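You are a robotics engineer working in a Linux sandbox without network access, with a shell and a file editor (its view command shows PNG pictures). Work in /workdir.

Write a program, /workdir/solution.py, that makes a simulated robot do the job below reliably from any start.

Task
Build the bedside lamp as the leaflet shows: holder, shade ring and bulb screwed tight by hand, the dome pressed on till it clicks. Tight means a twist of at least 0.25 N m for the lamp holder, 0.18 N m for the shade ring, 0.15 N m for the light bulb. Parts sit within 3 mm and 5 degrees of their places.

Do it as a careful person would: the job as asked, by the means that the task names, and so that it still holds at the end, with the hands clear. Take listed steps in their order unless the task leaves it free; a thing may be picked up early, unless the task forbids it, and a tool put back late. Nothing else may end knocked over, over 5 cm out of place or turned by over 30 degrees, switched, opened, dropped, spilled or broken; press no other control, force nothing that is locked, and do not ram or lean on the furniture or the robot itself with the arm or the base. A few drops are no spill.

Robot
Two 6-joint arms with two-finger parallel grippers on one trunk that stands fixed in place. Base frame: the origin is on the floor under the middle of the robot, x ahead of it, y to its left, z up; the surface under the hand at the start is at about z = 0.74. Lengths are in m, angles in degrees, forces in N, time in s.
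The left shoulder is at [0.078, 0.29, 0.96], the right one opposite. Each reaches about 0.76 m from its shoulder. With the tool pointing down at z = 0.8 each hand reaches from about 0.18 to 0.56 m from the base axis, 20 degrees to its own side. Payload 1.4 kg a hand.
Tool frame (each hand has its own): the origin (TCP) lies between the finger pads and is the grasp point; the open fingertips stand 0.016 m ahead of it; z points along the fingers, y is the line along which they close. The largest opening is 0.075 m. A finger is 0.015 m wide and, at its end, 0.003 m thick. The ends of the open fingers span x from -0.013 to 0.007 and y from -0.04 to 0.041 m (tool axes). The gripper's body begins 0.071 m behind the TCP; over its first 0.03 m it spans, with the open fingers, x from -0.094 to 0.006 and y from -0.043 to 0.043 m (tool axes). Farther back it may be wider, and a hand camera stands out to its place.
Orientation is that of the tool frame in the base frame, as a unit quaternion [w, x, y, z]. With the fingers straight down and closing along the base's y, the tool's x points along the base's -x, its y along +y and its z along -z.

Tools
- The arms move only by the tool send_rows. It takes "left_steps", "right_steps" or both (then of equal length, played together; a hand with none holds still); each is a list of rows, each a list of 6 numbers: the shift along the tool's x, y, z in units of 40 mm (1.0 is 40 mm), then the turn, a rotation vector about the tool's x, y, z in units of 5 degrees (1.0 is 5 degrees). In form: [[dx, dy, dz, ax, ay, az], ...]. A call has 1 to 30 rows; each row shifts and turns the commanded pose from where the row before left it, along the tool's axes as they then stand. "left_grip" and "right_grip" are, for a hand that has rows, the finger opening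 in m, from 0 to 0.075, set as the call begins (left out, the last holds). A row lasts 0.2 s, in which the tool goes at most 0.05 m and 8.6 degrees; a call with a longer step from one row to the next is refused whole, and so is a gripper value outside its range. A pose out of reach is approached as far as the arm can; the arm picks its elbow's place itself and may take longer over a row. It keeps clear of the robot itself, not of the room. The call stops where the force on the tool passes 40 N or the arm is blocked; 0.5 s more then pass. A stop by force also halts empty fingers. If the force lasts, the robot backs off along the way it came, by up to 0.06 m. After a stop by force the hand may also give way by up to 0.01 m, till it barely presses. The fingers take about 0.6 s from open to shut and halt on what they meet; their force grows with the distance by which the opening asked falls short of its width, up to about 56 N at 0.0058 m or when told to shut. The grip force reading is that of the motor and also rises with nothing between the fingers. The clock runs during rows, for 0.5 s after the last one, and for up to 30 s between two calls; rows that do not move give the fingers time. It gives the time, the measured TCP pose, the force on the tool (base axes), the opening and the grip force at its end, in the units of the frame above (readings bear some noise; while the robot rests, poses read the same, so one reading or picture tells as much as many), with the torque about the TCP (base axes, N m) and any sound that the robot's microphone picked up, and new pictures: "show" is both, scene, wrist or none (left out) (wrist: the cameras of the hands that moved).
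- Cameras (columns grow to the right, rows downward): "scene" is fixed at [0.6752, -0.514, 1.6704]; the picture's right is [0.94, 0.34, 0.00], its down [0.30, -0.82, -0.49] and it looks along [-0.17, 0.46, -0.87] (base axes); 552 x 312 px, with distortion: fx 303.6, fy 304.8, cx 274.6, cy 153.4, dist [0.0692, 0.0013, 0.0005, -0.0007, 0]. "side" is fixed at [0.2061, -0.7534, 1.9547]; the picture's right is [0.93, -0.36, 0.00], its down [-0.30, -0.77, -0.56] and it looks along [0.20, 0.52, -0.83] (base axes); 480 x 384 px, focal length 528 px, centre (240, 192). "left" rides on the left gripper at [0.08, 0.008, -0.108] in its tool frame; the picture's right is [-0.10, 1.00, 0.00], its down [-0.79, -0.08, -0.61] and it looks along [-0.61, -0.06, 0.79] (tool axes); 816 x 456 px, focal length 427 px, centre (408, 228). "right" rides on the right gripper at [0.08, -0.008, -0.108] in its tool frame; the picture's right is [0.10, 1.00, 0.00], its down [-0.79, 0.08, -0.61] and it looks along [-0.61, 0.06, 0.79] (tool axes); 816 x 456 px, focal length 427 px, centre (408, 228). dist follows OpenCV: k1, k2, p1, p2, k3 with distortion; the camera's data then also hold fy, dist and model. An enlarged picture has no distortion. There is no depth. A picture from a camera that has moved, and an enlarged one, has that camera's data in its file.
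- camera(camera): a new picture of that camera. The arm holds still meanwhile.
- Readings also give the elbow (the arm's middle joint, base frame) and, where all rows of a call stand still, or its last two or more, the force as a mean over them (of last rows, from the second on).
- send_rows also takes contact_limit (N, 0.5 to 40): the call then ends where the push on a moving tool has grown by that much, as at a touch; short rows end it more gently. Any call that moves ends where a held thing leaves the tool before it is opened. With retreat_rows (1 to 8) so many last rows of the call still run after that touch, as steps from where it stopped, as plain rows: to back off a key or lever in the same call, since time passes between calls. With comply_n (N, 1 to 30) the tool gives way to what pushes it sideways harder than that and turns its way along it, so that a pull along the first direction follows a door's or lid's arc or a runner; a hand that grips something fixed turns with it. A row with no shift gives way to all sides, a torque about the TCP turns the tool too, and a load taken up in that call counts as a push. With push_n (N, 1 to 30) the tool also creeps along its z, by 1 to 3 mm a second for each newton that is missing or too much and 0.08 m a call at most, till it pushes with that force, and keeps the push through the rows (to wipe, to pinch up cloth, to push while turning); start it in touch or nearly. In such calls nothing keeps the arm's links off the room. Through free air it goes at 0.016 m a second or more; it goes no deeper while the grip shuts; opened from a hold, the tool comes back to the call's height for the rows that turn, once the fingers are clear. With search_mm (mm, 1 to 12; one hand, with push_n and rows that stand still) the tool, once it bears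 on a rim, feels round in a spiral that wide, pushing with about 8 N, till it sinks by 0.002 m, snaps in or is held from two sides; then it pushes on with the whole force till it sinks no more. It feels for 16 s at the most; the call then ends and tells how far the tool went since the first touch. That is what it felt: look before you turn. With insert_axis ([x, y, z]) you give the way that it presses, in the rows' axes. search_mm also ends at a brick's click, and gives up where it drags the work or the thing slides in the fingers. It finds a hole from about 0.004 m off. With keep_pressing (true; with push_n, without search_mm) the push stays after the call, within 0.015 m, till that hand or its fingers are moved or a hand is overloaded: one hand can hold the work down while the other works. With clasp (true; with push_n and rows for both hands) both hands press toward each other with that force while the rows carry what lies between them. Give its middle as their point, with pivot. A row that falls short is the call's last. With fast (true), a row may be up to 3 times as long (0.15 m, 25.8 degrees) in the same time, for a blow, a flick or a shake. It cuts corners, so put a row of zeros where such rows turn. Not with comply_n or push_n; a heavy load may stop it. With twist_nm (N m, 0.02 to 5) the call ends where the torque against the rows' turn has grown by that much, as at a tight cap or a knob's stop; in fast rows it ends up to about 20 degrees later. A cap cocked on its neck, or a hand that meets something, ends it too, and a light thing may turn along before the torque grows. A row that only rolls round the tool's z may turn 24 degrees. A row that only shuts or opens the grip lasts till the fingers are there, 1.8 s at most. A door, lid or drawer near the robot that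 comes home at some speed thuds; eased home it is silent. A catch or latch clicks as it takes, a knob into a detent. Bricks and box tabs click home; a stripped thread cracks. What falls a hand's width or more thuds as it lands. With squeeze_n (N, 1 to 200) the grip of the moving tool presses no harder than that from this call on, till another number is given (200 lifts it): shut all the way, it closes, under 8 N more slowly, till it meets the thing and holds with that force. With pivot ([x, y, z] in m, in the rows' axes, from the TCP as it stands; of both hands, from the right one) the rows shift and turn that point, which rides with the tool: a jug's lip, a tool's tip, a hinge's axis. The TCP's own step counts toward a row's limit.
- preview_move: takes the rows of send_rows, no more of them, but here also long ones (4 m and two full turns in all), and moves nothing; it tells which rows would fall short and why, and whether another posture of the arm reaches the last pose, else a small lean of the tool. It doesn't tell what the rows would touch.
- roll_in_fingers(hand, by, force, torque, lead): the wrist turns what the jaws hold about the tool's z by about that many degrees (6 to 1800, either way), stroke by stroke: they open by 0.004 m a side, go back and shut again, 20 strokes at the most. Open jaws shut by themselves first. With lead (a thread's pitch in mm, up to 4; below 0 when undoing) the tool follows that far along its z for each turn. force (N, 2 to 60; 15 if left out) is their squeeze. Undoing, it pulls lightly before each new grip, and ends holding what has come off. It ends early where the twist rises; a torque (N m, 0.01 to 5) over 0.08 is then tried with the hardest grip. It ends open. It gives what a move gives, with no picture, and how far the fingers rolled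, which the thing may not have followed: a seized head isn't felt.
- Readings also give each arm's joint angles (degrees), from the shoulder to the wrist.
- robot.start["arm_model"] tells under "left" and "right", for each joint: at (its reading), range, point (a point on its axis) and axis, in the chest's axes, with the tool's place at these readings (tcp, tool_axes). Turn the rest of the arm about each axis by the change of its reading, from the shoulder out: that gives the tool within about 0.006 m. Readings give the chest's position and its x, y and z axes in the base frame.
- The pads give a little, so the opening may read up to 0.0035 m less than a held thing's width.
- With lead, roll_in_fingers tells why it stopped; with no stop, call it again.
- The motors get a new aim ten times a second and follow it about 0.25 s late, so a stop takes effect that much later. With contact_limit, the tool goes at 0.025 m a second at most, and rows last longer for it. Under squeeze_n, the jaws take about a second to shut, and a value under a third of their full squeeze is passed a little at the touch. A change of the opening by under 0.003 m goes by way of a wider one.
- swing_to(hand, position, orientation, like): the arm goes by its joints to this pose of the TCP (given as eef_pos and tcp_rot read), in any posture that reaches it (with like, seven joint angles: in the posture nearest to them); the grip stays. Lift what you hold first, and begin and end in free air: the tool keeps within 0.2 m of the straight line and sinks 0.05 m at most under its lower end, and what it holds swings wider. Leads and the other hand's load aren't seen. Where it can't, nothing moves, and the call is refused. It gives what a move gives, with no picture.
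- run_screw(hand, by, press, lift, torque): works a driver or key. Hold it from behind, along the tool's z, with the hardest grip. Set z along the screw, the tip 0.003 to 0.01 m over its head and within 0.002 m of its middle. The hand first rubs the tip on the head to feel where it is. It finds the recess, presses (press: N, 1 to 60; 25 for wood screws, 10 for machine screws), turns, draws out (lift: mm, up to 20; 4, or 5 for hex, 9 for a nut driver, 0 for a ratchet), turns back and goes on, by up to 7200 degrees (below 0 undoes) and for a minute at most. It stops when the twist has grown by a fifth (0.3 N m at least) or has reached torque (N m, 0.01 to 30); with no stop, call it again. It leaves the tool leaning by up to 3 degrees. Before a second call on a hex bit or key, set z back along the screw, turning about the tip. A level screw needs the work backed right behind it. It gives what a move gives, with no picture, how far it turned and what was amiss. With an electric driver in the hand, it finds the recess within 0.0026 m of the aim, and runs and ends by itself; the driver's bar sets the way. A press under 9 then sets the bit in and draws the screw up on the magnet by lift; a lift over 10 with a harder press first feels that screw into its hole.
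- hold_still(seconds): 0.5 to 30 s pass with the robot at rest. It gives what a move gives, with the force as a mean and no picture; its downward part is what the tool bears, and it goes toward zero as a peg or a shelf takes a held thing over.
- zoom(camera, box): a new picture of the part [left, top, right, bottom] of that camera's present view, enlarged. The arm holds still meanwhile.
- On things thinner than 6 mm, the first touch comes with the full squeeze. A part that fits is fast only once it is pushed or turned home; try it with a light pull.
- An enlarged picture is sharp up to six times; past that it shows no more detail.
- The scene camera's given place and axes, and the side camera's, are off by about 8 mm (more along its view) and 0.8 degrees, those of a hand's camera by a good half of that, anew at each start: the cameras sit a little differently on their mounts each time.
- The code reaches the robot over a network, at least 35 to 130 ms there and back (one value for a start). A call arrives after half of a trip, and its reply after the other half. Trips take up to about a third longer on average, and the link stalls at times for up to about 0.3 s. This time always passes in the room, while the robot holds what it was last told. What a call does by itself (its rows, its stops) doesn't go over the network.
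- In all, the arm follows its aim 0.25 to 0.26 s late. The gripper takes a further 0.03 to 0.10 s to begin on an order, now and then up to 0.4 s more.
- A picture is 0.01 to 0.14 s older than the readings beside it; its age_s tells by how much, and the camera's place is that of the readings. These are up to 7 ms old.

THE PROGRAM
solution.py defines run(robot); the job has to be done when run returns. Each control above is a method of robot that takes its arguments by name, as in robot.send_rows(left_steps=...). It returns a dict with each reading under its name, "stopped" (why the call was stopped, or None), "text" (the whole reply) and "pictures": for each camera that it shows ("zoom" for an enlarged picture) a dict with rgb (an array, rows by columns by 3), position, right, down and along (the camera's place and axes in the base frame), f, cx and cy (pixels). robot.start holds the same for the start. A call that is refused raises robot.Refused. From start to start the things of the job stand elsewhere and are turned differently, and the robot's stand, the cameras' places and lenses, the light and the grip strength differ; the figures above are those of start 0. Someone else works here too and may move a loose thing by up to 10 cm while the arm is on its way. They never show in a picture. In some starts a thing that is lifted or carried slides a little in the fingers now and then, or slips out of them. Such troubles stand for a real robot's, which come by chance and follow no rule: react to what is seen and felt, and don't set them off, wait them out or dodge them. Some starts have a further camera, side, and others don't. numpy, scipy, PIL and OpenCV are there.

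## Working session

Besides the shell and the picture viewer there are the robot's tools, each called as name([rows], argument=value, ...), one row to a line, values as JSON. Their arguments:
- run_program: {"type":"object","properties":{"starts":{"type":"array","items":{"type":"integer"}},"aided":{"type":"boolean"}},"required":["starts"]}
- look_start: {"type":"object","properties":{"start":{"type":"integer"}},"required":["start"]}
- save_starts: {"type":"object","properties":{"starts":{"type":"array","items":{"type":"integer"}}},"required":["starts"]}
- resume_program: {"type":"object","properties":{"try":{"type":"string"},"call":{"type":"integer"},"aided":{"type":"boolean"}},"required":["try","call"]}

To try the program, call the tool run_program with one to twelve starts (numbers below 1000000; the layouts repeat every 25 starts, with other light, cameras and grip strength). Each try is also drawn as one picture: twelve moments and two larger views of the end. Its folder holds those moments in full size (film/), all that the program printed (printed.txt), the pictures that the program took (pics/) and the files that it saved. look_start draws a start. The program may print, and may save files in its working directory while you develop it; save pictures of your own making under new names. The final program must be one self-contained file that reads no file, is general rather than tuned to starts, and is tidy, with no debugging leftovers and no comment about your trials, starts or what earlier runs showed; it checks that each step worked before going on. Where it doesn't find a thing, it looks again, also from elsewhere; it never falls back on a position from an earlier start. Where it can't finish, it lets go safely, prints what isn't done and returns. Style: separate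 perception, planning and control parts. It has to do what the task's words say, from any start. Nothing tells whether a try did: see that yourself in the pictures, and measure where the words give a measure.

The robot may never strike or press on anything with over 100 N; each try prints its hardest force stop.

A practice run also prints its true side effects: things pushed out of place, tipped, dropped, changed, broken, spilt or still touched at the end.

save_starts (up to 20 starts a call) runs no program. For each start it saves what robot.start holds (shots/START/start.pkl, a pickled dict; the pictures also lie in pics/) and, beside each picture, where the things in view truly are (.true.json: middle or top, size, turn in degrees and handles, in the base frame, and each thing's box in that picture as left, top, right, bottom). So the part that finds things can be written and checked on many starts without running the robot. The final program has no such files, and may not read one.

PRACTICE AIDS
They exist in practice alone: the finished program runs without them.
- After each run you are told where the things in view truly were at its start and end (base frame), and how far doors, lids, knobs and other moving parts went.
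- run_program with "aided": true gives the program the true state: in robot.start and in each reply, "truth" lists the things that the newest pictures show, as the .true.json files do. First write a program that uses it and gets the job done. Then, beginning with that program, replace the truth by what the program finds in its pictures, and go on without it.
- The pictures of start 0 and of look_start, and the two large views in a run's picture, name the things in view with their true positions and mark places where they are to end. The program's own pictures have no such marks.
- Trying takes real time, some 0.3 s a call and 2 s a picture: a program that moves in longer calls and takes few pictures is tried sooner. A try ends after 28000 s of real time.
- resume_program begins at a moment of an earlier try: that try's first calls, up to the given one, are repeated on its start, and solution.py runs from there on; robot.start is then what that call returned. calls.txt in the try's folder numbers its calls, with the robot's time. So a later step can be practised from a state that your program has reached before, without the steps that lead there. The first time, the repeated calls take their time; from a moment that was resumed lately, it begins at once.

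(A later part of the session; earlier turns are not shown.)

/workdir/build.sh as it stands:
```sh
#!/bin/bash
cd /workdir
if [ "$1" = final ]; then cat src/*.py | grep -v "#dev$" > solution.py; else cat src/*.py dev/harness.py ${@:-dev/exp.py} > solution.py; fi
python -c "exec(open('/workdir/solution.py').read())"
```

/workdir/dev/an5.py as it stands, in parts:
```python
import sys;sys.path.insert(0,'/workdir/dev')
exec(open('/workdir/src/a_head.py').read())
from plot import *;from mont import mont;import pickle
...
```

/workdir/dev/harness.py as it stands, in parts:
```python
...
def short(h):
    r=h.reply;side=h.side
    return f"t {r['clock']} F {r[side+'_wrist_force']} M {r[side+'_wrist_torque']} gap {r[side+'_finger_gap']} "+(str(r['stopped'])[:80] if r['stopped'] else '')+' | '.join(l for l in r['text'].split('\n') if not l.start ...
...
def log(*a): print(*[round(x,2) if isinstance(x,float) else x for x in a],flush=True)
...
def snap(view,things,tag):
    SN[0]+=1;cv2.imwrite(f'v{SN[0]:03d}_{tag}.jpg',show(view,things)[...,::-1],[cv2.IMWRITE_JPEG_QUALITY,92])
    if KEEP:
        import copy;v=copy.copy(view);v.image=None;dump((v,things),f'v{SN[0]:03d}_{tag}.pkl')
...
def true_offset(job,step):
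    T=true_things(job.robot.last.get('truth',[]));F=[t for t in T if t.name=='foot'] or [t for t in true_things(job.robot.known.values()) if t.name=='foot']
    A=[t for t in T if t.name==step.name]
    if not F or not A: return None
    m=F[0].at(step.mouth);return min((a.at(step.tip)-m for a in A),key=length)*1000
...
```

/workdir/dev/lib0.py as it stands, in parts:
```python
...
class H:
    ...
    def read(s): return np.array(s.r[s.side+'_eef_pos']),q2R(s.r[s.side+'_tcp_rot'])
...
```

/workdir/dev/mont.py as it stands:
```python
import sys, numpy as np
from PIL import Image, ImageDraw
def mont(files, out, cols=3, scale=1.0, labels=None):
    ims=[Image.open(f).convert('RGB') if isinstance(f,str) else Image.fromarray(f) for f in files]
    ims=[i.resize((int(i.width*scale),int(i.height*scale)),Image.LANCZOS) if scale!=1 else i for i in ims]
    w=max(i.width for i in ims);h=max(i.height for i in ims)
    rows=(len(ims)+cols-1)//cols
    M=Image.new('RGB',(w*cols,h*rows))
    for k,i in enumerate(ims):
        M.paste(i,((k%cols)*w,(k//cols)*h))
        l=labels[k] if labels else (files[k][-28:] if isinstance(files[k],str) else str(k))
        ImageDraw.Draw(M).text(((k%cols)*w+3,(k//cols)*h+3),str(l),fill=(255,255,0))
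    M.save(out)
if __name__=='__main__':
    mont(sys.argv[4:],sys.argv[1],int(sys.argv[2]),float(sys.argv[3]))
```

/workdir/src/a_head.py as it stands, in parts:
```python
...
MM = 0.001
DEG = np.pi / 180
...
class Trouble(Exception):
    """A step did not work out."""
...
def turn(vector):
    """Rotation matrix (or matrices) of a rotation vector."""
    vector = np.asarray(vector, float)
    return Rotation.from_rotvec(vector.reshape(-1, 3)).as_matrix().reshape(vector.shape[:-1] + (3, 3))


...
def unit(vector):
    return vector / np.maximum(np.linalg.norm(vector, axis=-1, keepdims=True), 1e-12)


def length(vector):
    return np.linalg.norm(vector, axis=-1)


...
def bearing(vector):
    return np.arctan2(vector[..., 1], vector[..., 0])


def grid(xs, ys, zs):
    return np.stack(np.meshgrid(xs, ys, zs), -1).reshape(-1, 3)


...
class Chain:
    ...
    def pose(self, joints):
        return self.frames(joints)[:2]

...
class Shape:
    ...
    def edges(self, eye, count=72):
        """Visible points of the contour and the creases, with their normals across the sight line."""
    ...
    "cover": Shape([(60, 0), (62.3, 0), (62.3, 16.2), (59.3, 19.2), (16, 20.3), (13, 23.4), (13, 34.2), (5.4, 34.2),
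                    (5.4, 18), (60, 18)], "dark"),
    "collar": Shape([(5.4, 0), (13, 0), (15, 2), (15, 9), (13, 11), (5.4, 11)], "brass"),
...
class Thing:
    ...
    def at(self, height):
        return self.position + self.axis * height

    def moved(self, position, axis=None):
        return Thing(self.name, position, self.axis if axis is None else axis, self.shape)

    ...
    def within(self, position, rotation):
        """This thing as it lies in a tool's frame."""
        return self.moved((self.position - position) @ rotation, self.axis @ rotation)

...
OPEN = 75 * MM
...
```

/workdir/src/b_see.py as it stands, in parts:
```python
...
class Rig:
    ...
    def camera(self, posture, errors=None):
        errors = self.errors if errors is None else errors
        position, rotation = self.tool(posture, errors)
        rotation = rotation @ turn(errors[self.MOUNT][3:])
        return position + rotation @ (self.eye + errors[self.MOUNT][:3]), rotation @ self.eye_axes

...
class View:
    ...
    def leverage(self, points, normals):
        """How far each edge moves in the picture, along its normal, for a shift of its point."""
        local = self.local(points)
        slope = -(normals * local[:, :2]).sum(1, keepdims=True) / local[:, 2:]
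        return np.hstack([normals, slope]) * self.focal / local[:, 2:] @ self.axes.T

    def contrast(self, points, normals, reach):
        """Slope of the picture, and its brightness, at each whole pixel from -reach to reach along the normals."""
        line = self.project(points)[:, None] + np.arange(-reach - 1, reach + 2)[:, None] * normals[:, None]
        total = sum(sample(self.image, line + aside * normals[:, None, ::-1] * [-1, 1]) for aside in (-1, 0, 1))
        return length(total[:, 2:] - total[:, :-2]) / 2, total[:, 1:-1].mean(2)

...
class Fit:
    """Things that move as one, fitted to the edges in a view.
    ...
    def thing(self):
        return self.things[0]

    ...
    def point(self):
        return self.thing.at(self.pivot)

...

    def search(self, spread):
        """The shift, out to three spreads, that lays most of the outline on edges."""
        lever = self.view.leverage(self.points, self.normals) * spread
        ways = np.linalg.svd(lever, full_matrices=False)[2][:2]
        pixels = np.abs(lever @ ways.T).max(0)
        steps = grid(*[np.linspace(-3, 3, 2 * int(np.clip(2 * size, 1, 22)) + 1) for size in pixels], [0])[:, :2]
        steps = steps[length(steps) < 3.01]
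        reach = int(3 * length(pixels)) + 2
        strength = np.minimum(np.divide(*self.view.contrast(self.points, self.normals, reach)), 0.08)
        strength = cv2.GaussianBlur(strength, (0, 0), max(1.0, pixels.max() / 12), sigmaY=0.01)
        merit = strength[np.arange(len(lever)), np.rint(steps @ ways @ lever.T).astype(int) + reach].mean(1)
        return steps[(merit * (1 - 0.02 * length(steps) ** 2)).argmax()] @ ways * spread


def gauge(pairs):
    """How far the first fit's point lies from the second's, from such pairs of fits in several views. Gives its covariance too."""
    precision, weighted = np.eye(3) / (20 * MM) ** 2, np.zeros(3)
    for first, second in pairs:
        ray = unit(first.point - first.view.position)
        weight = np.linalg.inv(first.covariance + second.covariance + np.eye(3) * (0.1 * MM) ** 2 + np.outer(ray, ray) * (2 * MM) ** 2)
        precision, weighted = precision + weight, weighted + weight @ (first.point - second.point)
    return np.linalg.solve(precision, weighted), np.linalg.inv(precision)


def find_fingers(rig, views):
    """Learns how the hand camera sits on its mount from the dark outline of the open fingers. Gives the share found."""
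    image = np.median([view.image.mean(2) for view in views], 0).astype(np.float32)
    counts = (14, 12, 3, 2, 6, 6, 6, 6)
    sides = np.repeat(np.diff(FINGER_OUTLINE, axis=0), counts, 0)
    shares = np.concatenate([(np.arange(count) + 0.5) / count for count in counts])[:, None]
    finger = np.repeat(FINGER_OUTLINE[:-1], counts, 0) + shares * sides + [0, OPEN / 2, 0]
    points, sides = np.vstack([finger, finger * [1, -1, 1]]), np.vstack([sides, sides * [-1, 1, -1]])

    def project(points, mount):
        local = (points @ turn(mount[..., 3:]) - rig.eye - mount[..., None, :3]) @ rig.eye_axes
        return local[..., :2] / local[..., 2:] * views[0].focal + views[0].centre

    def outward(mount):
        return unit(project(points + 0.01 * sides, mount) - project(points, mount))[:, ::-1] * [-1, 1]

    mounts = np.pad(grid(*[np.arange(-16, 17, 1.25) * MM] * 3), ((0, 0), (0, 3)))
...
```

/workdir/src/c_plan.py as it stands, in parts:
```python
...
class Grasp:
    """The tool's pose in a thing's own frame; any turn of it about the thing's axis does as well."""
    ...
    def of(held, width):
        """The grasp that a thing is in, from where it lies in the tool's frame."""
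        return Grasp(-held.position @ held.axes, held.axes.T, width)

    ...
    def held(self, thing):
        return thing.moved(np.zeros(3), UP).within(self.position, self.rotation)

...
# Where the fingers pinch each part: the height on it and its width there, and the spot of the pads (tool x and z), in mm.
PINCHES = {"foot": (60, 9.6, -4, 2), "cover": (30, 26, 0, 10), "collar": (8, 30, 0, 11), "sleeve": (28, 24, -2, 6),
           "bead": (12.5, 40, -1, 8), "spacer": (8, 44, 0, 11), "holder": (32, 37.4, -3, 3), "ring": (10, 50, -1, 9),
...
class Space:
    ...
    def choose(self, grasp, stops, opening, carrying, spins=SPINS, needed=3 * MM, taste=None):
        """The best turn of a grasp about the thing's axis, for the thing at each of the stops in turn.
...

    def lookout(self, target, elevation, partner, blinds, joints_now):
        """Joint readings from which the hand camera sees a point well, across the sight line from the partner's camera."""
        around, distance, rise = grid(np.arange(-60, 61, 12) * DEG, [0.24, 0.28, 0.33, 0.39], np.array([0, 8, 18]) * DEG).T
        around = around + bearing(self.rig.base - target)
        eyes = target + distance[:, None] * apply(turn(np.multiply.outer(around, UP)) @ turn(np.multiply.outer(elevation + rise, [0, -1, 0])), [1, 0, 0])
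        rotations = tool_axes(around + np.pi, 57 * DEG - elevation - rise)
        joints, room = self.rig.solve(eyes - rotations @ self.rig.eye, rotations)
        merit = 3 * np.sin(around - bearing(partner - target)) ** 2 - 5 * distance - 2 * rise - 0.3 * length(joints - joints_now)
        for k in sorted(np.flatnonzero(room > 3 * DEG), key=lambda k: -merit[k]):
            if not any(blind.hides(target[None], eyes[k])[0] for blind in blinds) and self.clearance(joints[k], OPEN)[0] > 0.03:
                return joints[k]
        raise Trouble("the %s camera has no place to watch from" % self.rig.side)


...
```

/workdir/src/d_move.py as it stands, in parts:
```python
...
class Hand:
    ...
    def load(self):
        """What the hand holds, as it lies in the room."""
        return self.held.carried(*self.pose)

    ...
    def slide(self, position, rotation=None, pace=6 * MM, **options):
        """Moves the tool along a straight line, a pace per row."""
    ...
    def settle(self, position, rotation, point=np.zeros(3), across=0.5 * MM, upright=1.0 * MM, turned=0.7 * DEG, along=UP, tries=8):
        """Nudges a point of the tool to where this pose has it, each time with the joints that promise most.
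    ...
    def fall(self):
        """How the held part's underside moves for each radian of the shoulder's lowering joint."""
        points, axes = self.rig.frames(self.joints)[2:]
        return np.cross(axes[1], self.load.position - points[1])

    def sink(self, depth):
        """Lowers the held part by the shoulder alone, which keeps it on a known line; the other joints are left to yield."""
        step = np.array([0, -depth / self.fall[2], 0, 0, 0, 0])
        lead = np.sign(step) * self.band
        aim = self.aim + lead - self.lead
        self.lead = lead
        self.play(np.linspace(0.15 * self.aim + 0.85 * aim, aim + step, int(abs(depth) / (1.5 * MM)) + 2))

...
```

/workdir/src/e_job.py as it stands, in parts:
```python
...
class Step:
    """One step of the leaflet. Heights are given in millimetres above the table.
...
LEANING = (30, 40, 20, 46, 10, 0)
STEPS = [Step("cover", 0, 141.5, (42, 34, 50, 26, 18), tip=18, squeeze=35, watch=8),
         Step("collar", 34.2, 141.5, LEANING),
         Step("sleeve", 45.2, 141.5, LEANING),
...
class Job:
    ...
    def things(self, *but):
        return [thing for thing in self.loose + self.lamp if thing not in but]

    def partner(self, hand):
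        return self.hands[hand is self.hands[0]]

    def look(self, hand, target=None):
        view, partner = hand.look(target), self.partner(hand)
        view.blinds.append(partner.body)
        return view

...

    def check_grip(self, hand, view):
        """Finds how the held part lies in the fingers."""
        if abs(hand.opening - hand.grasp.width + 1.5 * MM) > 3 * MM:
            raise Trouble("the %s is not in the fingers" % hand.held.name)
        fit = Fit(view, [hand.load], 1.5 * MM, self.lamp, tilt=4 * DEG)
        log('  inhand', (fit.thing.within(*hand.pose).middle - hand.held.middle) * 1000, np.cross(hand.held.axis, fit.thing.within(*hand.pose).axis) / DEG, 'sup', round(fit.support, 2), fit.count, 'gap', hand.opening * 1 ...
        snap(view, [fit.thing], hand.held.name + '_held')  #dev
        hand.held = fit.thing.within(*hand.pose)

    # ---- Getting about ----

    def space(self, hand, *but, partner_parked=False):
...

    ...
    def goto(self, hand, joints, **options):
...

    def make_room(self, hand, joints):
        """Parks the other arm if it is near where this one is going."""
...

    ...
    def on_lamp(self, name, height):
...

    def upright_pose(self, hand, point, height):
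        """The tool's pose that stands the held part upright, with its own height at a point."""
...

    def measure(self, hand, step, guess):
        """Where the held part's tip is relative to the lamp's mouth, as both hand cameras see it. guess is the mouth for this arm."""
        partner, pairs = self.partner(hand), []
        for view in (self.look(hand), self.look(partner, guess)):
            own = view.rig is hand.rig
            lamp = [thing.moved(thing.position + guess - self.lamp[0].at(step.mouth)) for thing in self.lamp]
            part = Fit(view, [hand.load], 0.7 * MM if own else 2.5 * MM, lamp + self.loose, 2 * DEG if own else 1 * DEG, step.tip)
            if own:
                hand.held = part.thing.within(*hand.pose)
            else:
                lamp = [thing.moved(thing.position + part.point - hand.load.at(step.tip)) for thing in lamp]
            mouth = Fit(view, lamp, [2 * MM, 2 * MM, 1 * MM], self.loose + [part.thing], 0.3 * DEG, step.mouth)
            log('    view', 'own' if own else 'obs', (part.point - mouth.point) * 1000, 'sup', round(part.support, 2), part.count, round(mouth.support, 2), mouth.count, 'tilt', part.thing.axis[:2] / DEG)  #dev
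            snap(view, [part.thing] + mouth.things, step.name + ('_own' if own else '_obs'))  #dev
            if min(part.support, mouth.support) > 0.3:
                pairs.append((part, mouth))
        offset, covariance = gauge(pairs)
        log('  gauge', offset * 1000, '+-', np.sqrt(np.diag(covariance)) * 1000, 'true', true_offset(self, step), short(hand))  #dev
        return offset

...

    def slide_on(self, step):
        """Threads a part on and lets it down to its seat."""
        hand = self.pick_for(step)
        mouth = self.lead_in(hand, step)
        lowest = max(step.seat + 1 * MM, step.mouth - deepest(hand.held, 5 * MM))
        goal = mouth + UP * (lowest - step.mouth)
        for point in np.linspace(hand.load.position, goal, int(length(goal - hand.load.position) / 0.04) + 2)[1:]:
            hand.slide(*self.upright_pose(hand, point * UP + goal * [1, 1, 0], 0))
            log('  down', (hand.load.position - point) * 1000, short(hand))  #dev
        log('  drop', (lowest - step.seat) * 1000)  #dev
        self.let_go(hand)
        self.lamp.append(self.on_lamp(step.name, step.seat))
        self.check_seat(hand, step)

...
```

run_program(starts=[17,23], aided=true)

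```text
start 17: the program crashed; ended at 88 s after 30 calls; force stops 0; side effects: none; picture: runs/022_start17/film.png
truly, at the start (base frame, m): lamp foot middle [0.472, 0.025, 0.811], turned -54.0 degrees; foot cover middle [0.309, 0.113, 0.757], turned -48.0 degrees; brass collar middle [0.396, 0.31, 0.745], turned -121.0 degrees; wooden sleeve middle [0.453, 0.277, 0.76], turned 7.0 degrees; green bead middle [0.206, 0.053, 0.752], turned -143.0 degrees; brass collar middle [0.582, 0.062, 0.745], turned 102.0 degrees; dark spacer middle [0.347, -0.062, 0.745], turned -45.0 degrees; lamp shade middle [0.693, -0.076, 0.76], turned -64.0 degrees; lamp holder middle [0.442, -0.119, 0.762], turned -152.0 degrees; shade ring middle [0.533, -0.191, 0.748], turned 49.0 degrees; light bulb middle [0.534, -0.313, 0.778], turned -141.0 degrees; opal dome middle [0.721, -0.361, 0.778], turned -87.0 degrees; bulb stand middle [0.574, -0.296, 0.751], turned -50.0 degrees; leaflet middle [0.699, 0.229, 0.873], turned -46.0 degrees
truly, at the end (base frame, m): lamp foot middle [0.472, 0.025, 0.811], turned -54.0 degrees; foot cover middle [0.305, 0.021, 0.757], turned -49.0 degrees; brass collar middle [0.396, 0.31, 0.745], turned -121.0 degrees; wooden sleeve middle [0.453, 0.277, 0.76], turned 7.0 degrees; green bead middle [0.206, 0.053, 0.752], turned -143.0 degrees; brass collar middle [0.582, 0.062, 0.745], turned 102.0 degrees; dark spacer middle [0.347, -0.062, 0.745], turned -45.0 degrees; lamp shade middle [0.693, -0.076, 0.76], turned -64.0 degrees; lamp holder middle [0.442, -0.119, 0.762], turned -152.0 degrees; shade ring middle [0.533, -0.191, 0.748], turned 49.0 degrees; light bulb middle [0.534, -0.313, 0.778], turned -141.0 degrees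; opal dome middle [0.721, -0.361, 0.778], turned -87.0 degrees; leaflet middle [0.699, 0.229, 0.873], turned -46.0 degrees
left fingers 0.93 [-0.  -0.4  0.3  6.9 -0.   0.5] [18.2 -0.3 -7.8 -1.5  0.7 -2.6]
right fingers 0.94 [ 0.4  0.   0.  -3.5 -1.5 -3.6] [-11.7  -6.    2.9  -1.1   3.4  -2.5]
PICK cover left cost 0.0 q [ 36.4 -11.7 160.4 -17.1  82.4  -8.9] local [-1.4 -8.1 -0. ] sup 0.2 246
real 63.79 cpu 22.18 {'send_rows': array([17. , 31.2]), 'camera': array([13. , 10.5])}
Traceback (most recent call last):
  File "solution.py", line 1453, in run
    for step in STEPS[:6]: job.slide_on(step)
                           ~~~~~~~~~~~~^^^^^^
  File "solution.py", line 1373, in slide_on
    hand = self.pick_for(step)
  File "solution.py", line 1395, in pick_for
    return self.pick([thing for thing in self.loose if thing.name == step.name], step, stops)
           ~~~~~~~~~^^^^^^^^^^^^^^^^^^^^^^^^^^^^^^^^^^^^^^^^^^^^^^^^^^^^^^^^^^^^^^^^^^^^^^^^^
  File "solution.py", line 1279, in pick
    seen = self.reach_for(hand, thing, grasp, spin)
  File "solution.py", line 1261, in reach_for
    raise Trouble("the %s is not where it was" % thing.name)
<run_path>.Trouble: the cover is not where it was

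start 23: the program crashed; ended at 339 s after 253 calls; force stops 0; side effects: none; picture: runs/022_start23/film.png
truly, at the start (base frame, m): lamp foot middle [0.472, 0.013, 0.811], turned 164.0 degrees; foot cover middle [0.556, 0.296, 0.757], turned 42.0 degrees; brass collar middle [0.368, 0.18, 0.745], turned 24.0 degrees; wooden sleeve middle [0.63, 0.16, 0.76], turned 84.0 degrees; green bead middle [0.332, 0.319, 0.752], turned 119.0 degrees; brass collar middle [0.608, 0.083, 0.745], turned -1.0 degrees; dark spacer middle [0.35, -0.025, 0.745], turned -87.0 degrees; lamp shade middle [0.61, -0.248, 0.76], turned -179.0 degrees; lamp holder middle [0.361, -0.181, 0.762], turned 171.0 degrees; shade ring middle [0.468, -0.161, 0.748], turned -76.0 degrees; light bulb middle [0.342, -0.338, 0.778], turned 50.0 degrees; opal dome middle [0.506, -0.465, 0.778], turned 161.0 degrees; bulb stand middle [0.38, -0.311, 0.751], turned -71.0 degrees
truly, at the end (base frame, m): lamp foot middle [0.472, 0.013, 0.811], turned 164.0 degrees; foot cover middle [0.473, 0.013, 0.759], turned 11.0 degrees; brass collar middle [0.368, 0.18, 0.745], turned 24.0 degrees; wooden sleeve middle [0.63, 0.16, 0.76], turned 84.0 degrees; green bead middle [0.332, 0.319, 0.752], turned 119.0 degrees; brass collar middle [0.598, 0.082, 0.745], turned -7.0 degrees; dark spacer middle [0.35, -0.025, 0.745], turned -87.0 degrees; lamp shade middle [0.61, -0.248, 0.76], turned -179.0 degrees; lamp holder middle [0.361, -0.181, 0.762], turned 171.0 degrees; shade ring middle [0.468, -0.161, 0.748], turned -76.0 degrees; light bulb middle [0.342, -0.338, 0.778], turned 50.0 degrees; opal dome middle [0.506, -0.465, 0.778], turned 161.0 degrees; bulb stand middle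 [0.38, -0.311, 0.751], turned -71.0 degrees; leaflet middle [0.832, -0.153, 0.873], turned -85.0 degrees
ge [-1.3  1.7  2.9] +- [2.  2.3 1. ] true [ 3.  -1.  44.5] t 277.2 F [-0.3, 1.2, -0.4] M [0.05, 0.01, -0.03] gap 0.0246 
    view own [ 0.8 -1.5  0.8] sup 0.86 314 0.0 0 tilt [-3.9 -1.9]
    view obs [ 0.7 -1.4  0.8] sup 0.29 147 0.38 24 tilt [-3.4 -1.7]
  gauge [0. 0. 0.] +- [20. 20. 20.] true [ 5.  -3.  45.5] t 287.1 F [-2.7, 2.2, -0.7] M [0.0, 0.09, 0.01] gap 0.0246 
  sunk [-0.3  1.1 -3.5] t 300.1 F [-1.6, 1.4, 0.0] M [-0.01, 0.05, 0.02] gap 0.0246 
    view own [-0.3  1.1 -3.6] sup 0.88 313 0.0 0 tilt [-2.9 -1.8]
    view obs [-0.   0.9 -3.6] sup 0.31 141 0.3 23 tilt [-2.6 -1.6]
  gauge [-0.   0.9 -3.6] +- [1.9 2.2 1. ] true [ 5.  -2.  43.5] t 300.1 F [-1.6, 1.4, 0.0] M [-0.01, 0.05, 0.02] gap 0.0246 
  down [-1.8  0.6 -0. ] t 302.9 F [0.7, 0.2, 0.3] M [0.06, 0.04, -0.03] gap 0.0246 
  down [ 12.4 -10.7  22.3] t 305.3 F [-0.8, 0.4, 5.4] M [0.1, 0.11, 0.02] gap 0.0246 
  down [ 30.2 -21.3  29.3] t 308.6 F [2.1, -3.1, 5.8] M [0.07, 0.18, 0.03] gap 0.0246 
  drop 14.5
SEAT cover [0. 0. 0.] 0.0 0.75 foot [472.  13. 740.] tilt 0 yaw 164.0; cover [473.  13. 815.] tilt 35 yaw 10.0
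PICK collar left cost 0.0 q [20.9 58.7 59.2 32.7 87.7 -1.4] local [ 2.3 -0.8 -0.2] sup 0.94 142
  at [ 0.1  0.8 -0.1] t 330.5 F [-3.2, 2.3, 3.4] M [0.16, -0.02, 0.07] gap 0.0517 
  up [-2.1  0.6 27.6] strain [ 0.1 -0.4 -0.5  0.5  0.3  0.1] t 338.5 F [7.4, -3.1, -1.0] M [-0.04, 0.11, 0.02] gap 0.0 
real 227.8 cpu 30.34 {'send_rows': array([193. , 159.1]), 'camera': array([39. , 27.4]), 'zoom': array([21. , 11.4])}
Traceback (most recent call last):
  File "solution.py", line 1453, in run
    for step in STEPS[:6]: job.slide_on(step)
                           ~~~~~~~~~~~~^^^^^^
  File "solution.py", line 1373, in slide_on
    hand = self.pick_for(step)
  File "solution.py", line 1395, in pick_for
    return self.pick([thing for thing in self.loose if thing.name == step.name], step, stops)
           ~~~~~~~~~^^^^^^^^^^^^^^^^^^^^^^^^^^^^^^^^^^^^^^^^^^^^^^^^^^^^^^^^^^^^^^^^^^^^^^^^^
  File "solution.py", line 1288, in pick
    self.check_grip(hand, self.look(hand))
    ~~~~~~~~~~~~~~~^^^^^^^^^^^^^^^^^^^^^^^
  File "solution.py", line 1202, in check_grip
    raise Trouble("the %s is not in the fingers" % hand.held.name)
<run_path>.Trouble: the collar is not in the fingers
```

```bash
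cd /workdir/runs/022_start23; head -30 printed.txt | cut -c1-220; rm -f ../../view/a.png; python ../../dev/mont.py ../../view/a.png 3 0.7 v00[1-6]*.jpg
```

```text
left fingers 0.94 [ 0.  -0.2 -0.1 -0.4  0.4 -1.1] [ 0.  -1.   1.1  2.4 -2.6 -0.5]
right fingers 0.91 [ 0.   0.1 -0.2  1.2 -1.1  2.6] [ 7.  -4.7 -0.  -2.1 -3.8  4.6]
PICK cover left cost 0.0 q [  0.2  29.1 113.9  -4.3  89.6   1.3] local [ 1.4 -0.2 -0.2] sup 0.85 284
  at [ 0.9 -0.3  0.1] t 98.1 F [-3.1, -0.1, 0.7] M [-0.02, -0.03, -0.01] gap 0.0481 
  up [-1.1 -2.1 35.3] strain [-0.  -0.8 -0.5 -0.7  0.   0.1] t 105.7 F [0.5, 0.2, -3.1] M [0.0, 0.08, -0.03] gap 0.0249 
  inhand [-1.   0.2 -0.2] [-0.1  0.   0.1] sup 0.86 296 gap 24.9
MATE cover [33.9 25.5 99.7 13.2 87.9 -0.2]
  inhand [0.7 0.1 1.3] [ 0.6  0.1 -0.6] sup 0.38 295 gap 24.6
  lamp [0. 0. 0.] 0.0 0
    view own [ 0.2  0.2 22. ] sup 0.33 297 0.0 0 tilt [2.1 1.4]
    view obs [ 0.7 -0.9 22. ] sup 0.27 231 0.6 47 tilt [1.8 2.7]
  gauge [0. 0. 0.] +- [20. 20. 20.] true [-1.   1.  16.5] t 119.6 F [-0.1, 0.5, 0.3] M [-0.02, 0.11, -0.02] gap 0.0246 
    view own [0.6 0.1 3.2] sup 0.38 304 0.0 0 tilt [0.9 2.2]
    view obs [-0.9  1.6  3.2] sup 0.4 209 0.75 24 tilt [0.9 2.7]
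  gauge [-0.9  1.6  3.1] +- [1.7 2.1 1. ] true [-1.   1.  18.5] t 128.9 F [1.2, 0.3, -0.8] M [0.02, 0.07, -0.05] gap 0.0246 
    view own [ 0.9 -0.4  3.4] sup 0.38 309 0.0 0 tilt [0.2 2.3]
    view obs [ 0.9 -0.6  3.4] sup 0.35 222 0.71 24 tilt [-0.1  2.6]
  gauge [ 0.9 -0.6  3.4] +- [1.7 2.1 1. ] true [ 1.  -2.  17.5] t 138.3 F [-0.3, 0.2, -0.2] M [0.04, 0.04, 0.02] gap 0.0246 
    view own [-0.3  0.2  1.5] sup 0.33 308 0.0 0 tilt [-0.   2.1]
    view obs [-0.2 -0.2  1.5] sup 0.31 196 0.71 24 tilt [-0.1  2.2]
  gauge [-0.2 -0.2  1.5] +- [1.7 2.1 1. ] true [ 0.  -1.  15.5] t 147.4 F [-1.3, 0.9, -0.2] M [0.06, 0.03, 0.06] gap 0.0246 
    view own [-0.6  0.5  1.4] sup 0.36 307 0.0 0 tilt [-0.3  2.4]
    view obs [-0.6  0.3  1.4] sup 0.29 194 0.67 24 tilt [-0.4  1.8]
  gauge [0. 0. 0.] +- [20. 20. 20.] true [ 0.   0.  13.5] t 157.2 F [2.1, -2.0, -1.7] M [0.05, 0.07, 0.03] gap 0.0246 
    view own [ 0.3 -0.6  2.6] sup 0.35 304 0.0 0 tilt [-0.8  1.9]
    view obs [-3.5  1.5  2.6] sup 0.28 206 0.71 24 tilt [-0.6  2.2]
  gauge [0. 0. 0.] +- [20. 20. 20.] true [ 0.  -1.  16.5] t 166.8 F [3.1, -2.8, -1.8] M [0.06, 0.05, 0.01] gap 0.0246 
  sunk [ 0.7 -0.2 -0.9] t 179.0 F [-3.4, 2.6, -1.6] M [-0.02, -0.02, -0.03] gap 0.0246 
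    view own [ 0.8  0.2 -1. ] sup 0.37 310 0.0 0 tilt [-0.9  1.7]
    view obs [-4.4  3.8 -1. ] sup 0.29 194 0.77 22 tilt [-0.9  2.5]
```

View /workdir/view/a.png

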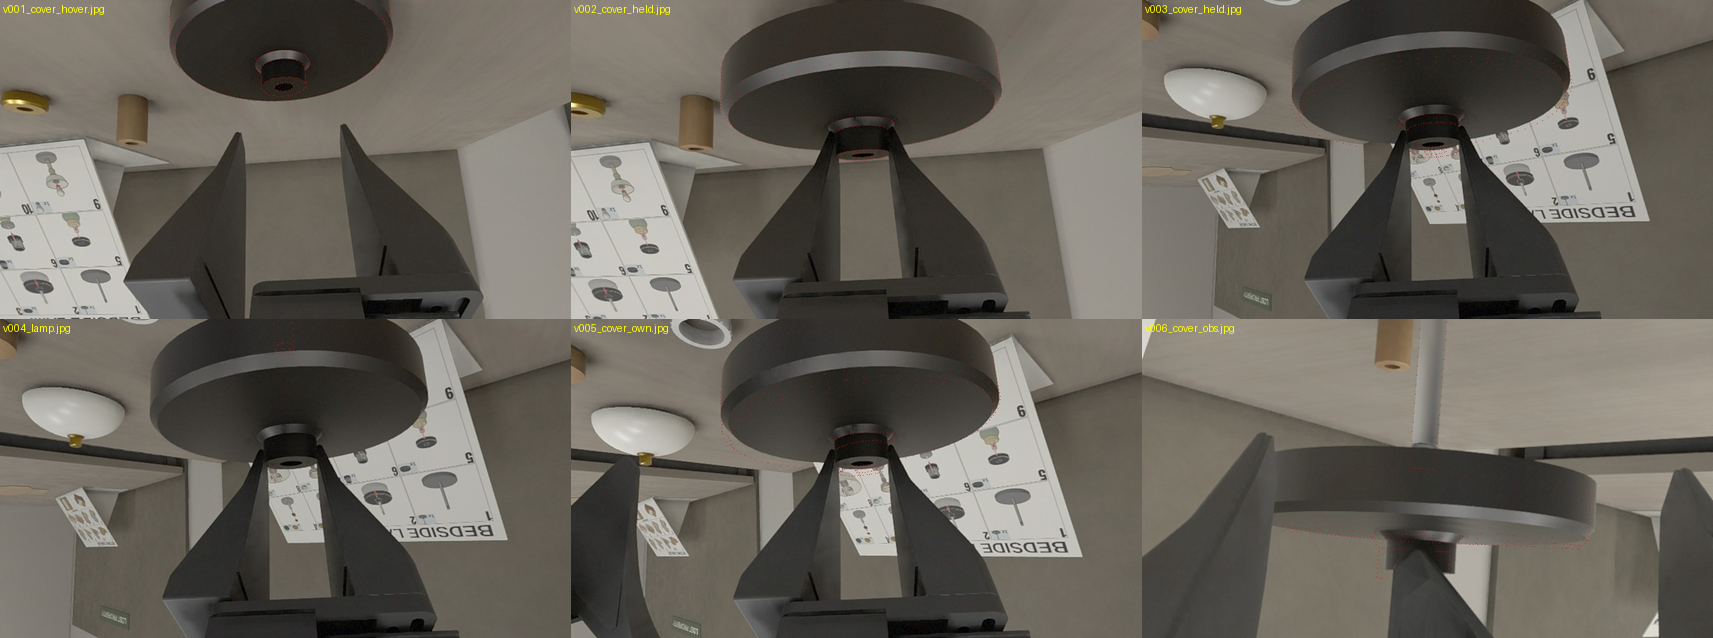

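```bash
cd /workdir/runs/022_start23; ls v*.jpg | tr '\n' ' '; grep -n "gauge\|sunk" printed.txt | cut -c1-150 | tail -22; rm -f ../../view/a.png; python ../../dev/mont.py ../../view/a.png 3 0.7 v008*.jpg v014*.jpg v018*.jpg v02[48]*.jpg v044*.jpg
```

```text
v001_cover_hover.jpg v002_cover_held.jpg v003_cover_held.jpg v004_lamp.jpg v005_cover_own.jpg v006_cover_obs.jpg v007_cover_own.jpg v008_cover_obs.jpg v009_cover_own.jpg v010_cover_obs.jpg v011_cover_own.jpg v012_cover_obs.jpg v013_cover_own.jpg v014_cover_obs.jpg v015_cover_own.jpg v016_cover_obs.jpg v017_cover_own.jpg v018_cover_obs.jpg v019_cover_own.jpg v020_cover_obs.jpg v021_cover_own.jpg v022_cover_obs.jpg v023_cover_own.jpg v024_cover_obs.jpg v025_cover_own.jpg v026_cover_obs.jpg v027_cover_own.jpg v028_cover_obs.jpg v029_cover_own.jpg v030_cover_obs.jpg v031_cover_own.jpg v032_cover_obs.jpg v033_cover_own.jpg v034_cover_obs.jpg v035_cover_own.jpg v036_cover_obs.jpg v037_cover_own.jpg v038_cover_obs.jpg v039_cover_own.jpg v040_cover_obs.jpg v041_cover_own.jpg v042_cover_obs.jpg v043_cover_own.jpg v044_cover_obs.jpg v045_cover_own.jpg v046_cover_obs.jpg v047_cover_seat.jpg v048_collar_hover.jpg 18:  gauge [ 0.9 -0.6  3.4] +- [1.7 2.1 1. ] true [ 1.  -2.  17.5] t 138.3 F [-0.3, 0.2, -0.2] M [0.04, 0.04, 0.02] gap 0.0246 
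21:  gauge [-0.2 -0.2  1.5] +- [1.7 2.1 1. ] true [ 0.  -1.  15.5] t 147.4 F [-1.3, 0.9, -0.2] M [0.06, 0.03, 0.06] gap 0.0246 
24:  gauge [0. 0. 0.] +- [20. 20. 20.] true [ 0.   0.  13.5] t 157.2 F [2.1, -2.0, -1.7] M [0.05, 0.07, 0.03] gap 0.0246 
27:  gauge [0. 0. 0.] +- [20. 20. 20.] true [ 0.  -1.  16.5] t 166.8 F [3.1, -2.8, -1.8] M [0.06, 0.05, 0.01] gap 0.0246 
28:  sunk [ 0.7 -0.2 -0.9] t 179.0 F [-3.4, 2.6, -1.6] M [-0.02, -0.02, -0.03] gap 0.0246 
31:  gauge [0. 0. 0.] +- [20. 20. 20.] true [ 1.  -1.  14.5] t 179.0 F [-3.4, 2.6, -1.6] M [-0.02, -0.02, -0.03] gap 0.0246 
34:  gauge [ 0.7 -0.8  4.6] +- [1.8 2.1 1. ] true [ 1.  -1.  19.5] t 181.7 F [0.4, -0.4, -3.2] M [-0.01, 0.01, 0.02] gap 0.0246 
37:  gauge [0. 0. 0.] +- [20. 20. 20.] true [-1.   1.  18.5] t 191.5 F [0.0, -0.8, -3.0] M [0.01, -0.03, -0.04] gap 0.0246 
40:  gauge [-3.5  3.   1.4] +- [1.8 2.1 1. ] true [-1.   2.  20.5] t 201.2 F [-0.8, 0.6, -2.5] M [-0.04, -0.03, 0.04] gap 0.0246 
43:  gauge [0. 0. 0.] +- [20. 20. 20.] true [ 3.  -2.  23.5] t 205.3 F [-3.5, 2.3, -1.8] M [0.07, 0.05, -0.02] gap 0.0246 
46:  gauge [0. 0. 0.] +- [20. 20. 20.] true [ 2.  -1.  24.5] t 215.0 F [1.1, -1.5, -3.1] M [-0.01, -0.01, 0.05] gap 0.0246 
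49:  gauge [0. 0. 0.] +- [20. 20. 20.] true [ 2.  -1.  26.5] t 225.0 F [0.1, -0.5, -3.4] M [0.0, -0.04, 0.04] gap 0.0246 
50:  sunk [-0.3  0.7 -2.2] t 238.1 F [-1.7, 0.0, 1.0] M [0.03, 0.02, -0.01] gap 0.0246 
53:  gauge [0. 0. 0.] +- [20. 20. 20.] true [ 2.  -1.  24.5] t 238.1 F [-1.7, 0.0, 1.0] M [0.03, 0.02, -0.01] gap 0.0246 
56:  gauge [0. 0. 0.] +- [20. 20. 20.] true [ 2.  -1.  29.5] t 240.7 F [2.1, -2.7, -0.9] M [0.01, 0.05, 0.0] gap 0.0246 
59:  gauge [0. 0. 0.] +- [20. 20. 20.] true [ 2.  -1.  33.5] t 249.7 F [2.5, -1.2, -1.6] M [0.04, 0.02, -0.07] gap 0.0246 
62:  gauge [0. 0. 0.] +- [20. 20. 20.] true [ 2.  -1.  37.5] t 258.8 F [-0.3, 0.1, 0.2] M [0.02, 0.03, 0.01] gap 0.0246 
65:  gauge [0. 0. 0.] +- [20. 20. 20.] true [ 3.  -1.  40.5] t 268.2 F [2.3, -1.8, -1.4] M [0.03, 0.01, 0.02] gap 0.0246 
68:  gauge [-1.3  1.7  2.9] +- [2.  2.3 1. ] true [ 3.  -1.  44.5] t 277.2 F [-0.3, 1.2, -0.4] M [0.05, 0.01, -0.03] gap 0.0246 
71:  gauge [0. 0. 0.] +- [20. 20. 20.] true [ 5.  -3.  45.5] t 287.1 F [-2.7, 2.2, -0.7] M [0.0, 0.09, 0.01] gap 0.0246 
72:  sunk [-0.3  1.1 -3.5] t 300.1 F [-1.6, 1.4, 0.0] M [-0.01, 0.05, 0.02] gap 0.0246 
75:  gauge [-0.   0.9 -3.6] +- [1.9 2.2 1. ] true [ 5.  -2.  43.5] t 300.1 F [-1.6, 1.4, 0.0] M [-0.01, 0.05, 0.02] gap 0.0246 
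```

View /workdir/view/a.png

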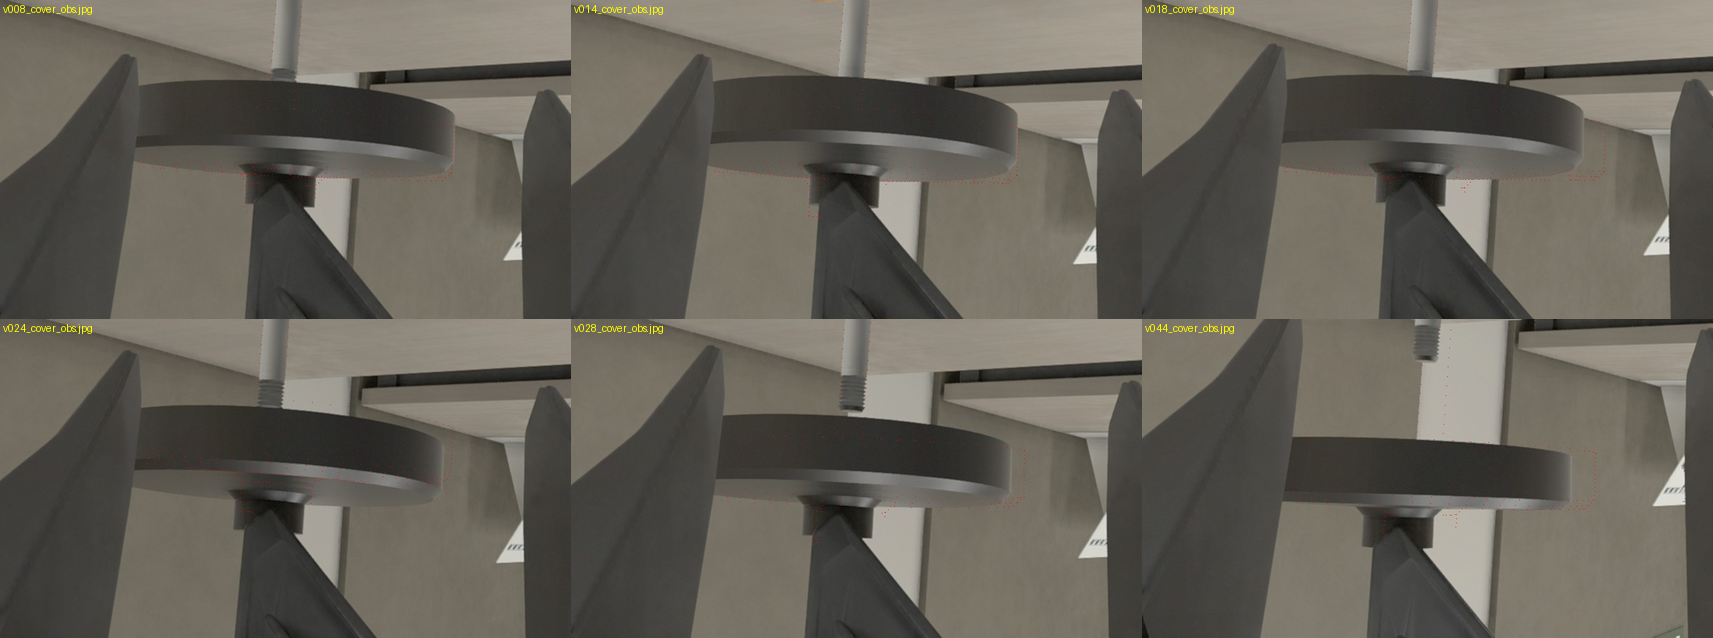

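```bash
cd /workdir; python - <<'E'
p='src/b_see.py';s=open(p).read()
a=s.index("    def search(self");b=s.index("def find_fingers")
s=s[:a]+'''    def search(self, spread):
        """The shift, out to three spreads, that lays most of the outline on edges."""
        lever = self.view.leverage(self.points, self.normals) * spread
        ways = np.linalg.svd(lever, full_matrices=False)[2]
        pixels = np.abs(lever @ ways.T).max(0)
        fineness = max(1.5, pixels.max() / 6)
        steps = grid(*[np.arange(-count, count + 1) * fineness / size for size in pixels + 1e-6 for count in [int(3 * size / fineness)]])
        steps = steps[length(steps) < 3.01]
        reach = int(3 * length(pixels)) + 2
        strength = np.minimum(np.divide(*self.view.contrast(self.points, self.normals, reach)), 0.08)
        strength = cv2.GaussianBlur(strength, (0, 0), 0.6 * fineness, sigmaY=0.01)
        merit = strength[np.arange(len(lever)), np.rint(steps @ ways @ lever.T).astype(int) + reach].mean(1)
        return steps[(merit * (1 - 0.02 * length(steps) ** 2)).argmax()] @ ways * spread


def fit_in_hand(view, load, others, pivot=None):
    """Fits a part in its own hand's view; it may have slid, or swung about the line between the fingers."""
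    best = Fit(view, [load], 0.8 * MM, others, 2 * DEG, pivot)
    tcp, tool = view.tool
    for swing in (0, 8, -8, 16, -16, 26, -26):
        if best.support > 0.66:
            break
        rotation = turn(tool[:, 1] * swing * DEG)
        fit = Fit(view, [load.moved(tcp + rotation @ (load.position - tcp), rotation @ load.axis)], 3.5 * MM, others, 4 * DEG, pivot)
        best = fit if fit.support > best.support + 0.04 else best
    return best


class Estimate:
    """A place that is known ever better as sightings of it come in."""

    def __init__(self, point, spread):
        self.point, self.covariance = point, np.eye(3) * spread ** 2

    def blur(self, spread):
        self.covariance = self.covariance + np.eye(3) * spread ** 2

    def sight(self, origin, first, second):
        """Takes in that the place lies from the origin as the second fit's point lies from the first's."""
        ray = unit(first.point - first.view.position)
        noise = first.covariance + second.covariance + np.eye(3) * (0.1 * MM) ** 2 + np.outer(ray, ray) * (2 * MM) ** 2
        gain = self.covariance @ np.linalg.inv(self.covariance + noise)
        self.point = self.point + gain @ (origin + second.point - first.point - self.point)
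        self.covariance = self.covariance - gain @ self.covariance

    @property
    def doubt(self):
        """The level direction in which the place is least sure, as long as the spread there."""
        variances, ways = np.linalg.eigh(self.covariance[:2, :2])
        return np.append(ways[:, 1], 0) * np.sqrt(variances[1])


'''+s[b:]
open(p,'w').write(s)

p='src/c_plan.py';s=open(p).read()
s=s.replace('''    def lookout(self, target, elevation, partner, blinds, joints_now):
        """Joint readings from which the hand camera sees a point well, across the sight line from the partner's camera."""''','''    def lookout(self, target, elevation, doubt, blinds, joints_now):
        """Joint readings from which the hand camera sees a point well, looking across the direction of doubt."""''')
s=s.replace("57 * DEG - elevation","66 * DEG - elevation").replace("bearing(partner - target)","bearing(doubt)").replace("np.arange(-60, 61, 12)","np.arange(-72, 73, 12)")
s=s.replace('"cover": (30, 26, 0, 10)','"cover": (29, 26, -1, 9)')
open(p,'w').write(s)

p='src/a_head.py';s=open(p).read()
s=s.replace("(5.4, 18), (60, 18)]","(5.4, 14.5), (60, 14.5)]")
open(p,'w').write(s)

p='src/e_job.py';s=open(p).read()
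s=s.replace('Step("cover", 0, 141.5, (42, 34, 50, 26, 18), tip=18,','Step("cover", 2, 141.5, (42, 34, 50, 26, 18), tip=14.5,').replace('"collar", 34.2','"collar", 36.2').replace('45.2','47.2').replace('85.2','87.2').replace('109.2','111.2').replace('120.2','122.2')
s=s.replace("        fit = Fit(view, [hand.load], 1.5 * MM, self.lamp, tilt=4 * DEG)\n","        fit = fit_in_hand(view, hand.load, self.lamp, pivot)\n").replace("def check_grip(self, hand, view):","def check_grip(self, hand, view, pivot=None):")
s=s.replace('''        hand.held = fit.thing.within(*hand.pose)

''','''        if fit.support < 0.4:
            raise Trouble("the %s is not seen in the fingers" % hand.held.name)
        hand.held = fit.thing.within(*hand.pose)
        return fit

''')
a=s.index("    def measure(");b=s.index("    def slide_on(")
s=s[:a]+'''    def measure(self, hand, step, mouth, watcher):
        """Lets one hand's camera tell where the lamp's mouth is from the held part."""
        if watcher is hand:
            view = self.look(hand)
            part = self.check_grip(hand, view, step.tip)
        else:
            view = self.look(watcher, (mouth.point + hand.load.middle) / 2)
            part = Fit(view, [hand.load], 2.5 * MM, self.things(), 1 * DEG, step.tip)
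        tip = hand.load.at(step.tip)
        shift = part.point + mouth.point - tip - self.lamp[0].at(step.mouth)
        spread = np.sqrt(np.diag(mouth.covariance)) + 0.7 * MM
        lamp = Fit(view, [thing.moved(thing.position + shift) for thing in self.lamp], spread, self.loose + [part.thing], 0.3 * DEG, step.mouth)
        if min(part.support, lamp.support) > 0.4:
            mouth.sight(tip, part, lamp)
        log('    view', 'own' if watcher is hand else 'obs', (part.point - lamp.point) * 1000, 'sup', round(part.support, 2), part.count, round(lamp.support, 2), lamp.count, 'tilt', part.thing.axis[:2] / DEG, '=>', (tip - mouth.point) * 1000, '+-', np.sqrt(np.diag(mouth.covariance)) * 1000, 'true', true_offset(self, step))  #dev
        snap(view, [part.thing] + lamp.things, step.name + ('_own' if watcher is hand else '_obs'))  #dev

    def gauge(self, hand, step, mouth):
        """Measures with both cameras, moving the watching one if need be, until the mouth's place is sure."""
        watcher = self.partner(hand)
        self.measure(hand, step, mouth, hand)
        for attempt in range(4):
            eye = watcher.rig.camera(watcher.posture)[0]
            if attempt or length(np.cross(unit(mouth.point - eye), watcher.pose[1][:, 2])) > 0.5 or length(mouth.point - eye) > 0.42:
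                post = self.space(watcher).lookout(mouth.point, step.watch, mouth.doubt, self.loose, watcher.joints)
                self.goto(watcher, post, grip=OPEN, rest=3)
            self.measure(hand, step, mouth, watcher)
            if length(mouth.doubt) < 0.45 * MM:
                return
        if length(mouth.doubt) > 1.2 * MM:
            raise Trouble("the lamp is not seen under the %s" % step.name)

    def lead_in(self, hand, step):
        """Carries the held part over the lamp and lets it into its mouth. Gives the mouth's place for this arm."""
        grasp, entry = Grasp.of(hand.held, hand.grasp.width), step.mouth - step.tip
        stops = [self.on_lamp(step.name, height) for height in (step.mouth + 0.02, entry, max(step.seat, entry - 0.08))]
        choice = self.space(hand, *self.lamp, partner_parked=True).choose(grasp, stops, grasp.opening, False)
        if choice is None:
            raise Trouble("the %s cannot be brought to the lamp" % step.name)
        self.make_room(hand, choice[2][0])
        self.goto(hand, choice[2][0], rest=3)
        log('MATE', step.name, choice[2][1] / DEG)  #dev
        mouth = Estimate(self.lamp[0].at(step.mouth), 3 * MM)
        self.gauge(hand, step, mouth)
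        for attempt in range(4):
            for _ in range(6):
                offset, line = hand.load.at(step.tip) - mouth.point, hand.fall / hand.fall[2]
                if length(offset - line * offset[2]) < 0.45 * MM and 0.5 * MM < offset[2] < 9 * MM and hand.load.axis[2] > np.cos(2 * DEG):
                    break
                before = hand.pose[0]
                position, rotation = self.upright_pose(hand, mouth.point + line * np.clip(offset[2], 3 * MM, 6 * MM), step.tip)
                if length(position - before) > 6 * MM:
                    hand.slide(position, rotation)
                miss = hand.settle(position, rotation, hand.held.at(step.tip), across=0.3 * MM, upright=1.5 * MM, turned=1 * DEG, along=line)
                log('  settled', miss, short(hand))  #dev
                mouth.blur(0.15 * MM + 0.02 * length(hand.pose[0] - before))
                self.gauge(hand, step, mouth)
            hand.sink(offset[2] + step.lead_in + 3 * MM)
            if mouth.point[2] - hand.load.at(step.tip)[2] < step.lead_in:
                hand.sink(3 * MM)
            log('  sunk', (hand.load.at(step.tip) - mouth.point) * 1000, short(hand))  #dev
            mouth.blur(0.25 * MM)
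            self.gauge(hand, step, mouth)
            if mouth.point[2] - hand.load.at(step.tip)[2] > step.lead_in - 0.5 * MM:
                return mouth.point
            hand.sink(-10 * MM)
        raise Trouble("the %s did not go on" % step.name)

'''+s[b:]
open(p,'w').write(s)
E
./build.sh
```

```text
(no output)
```

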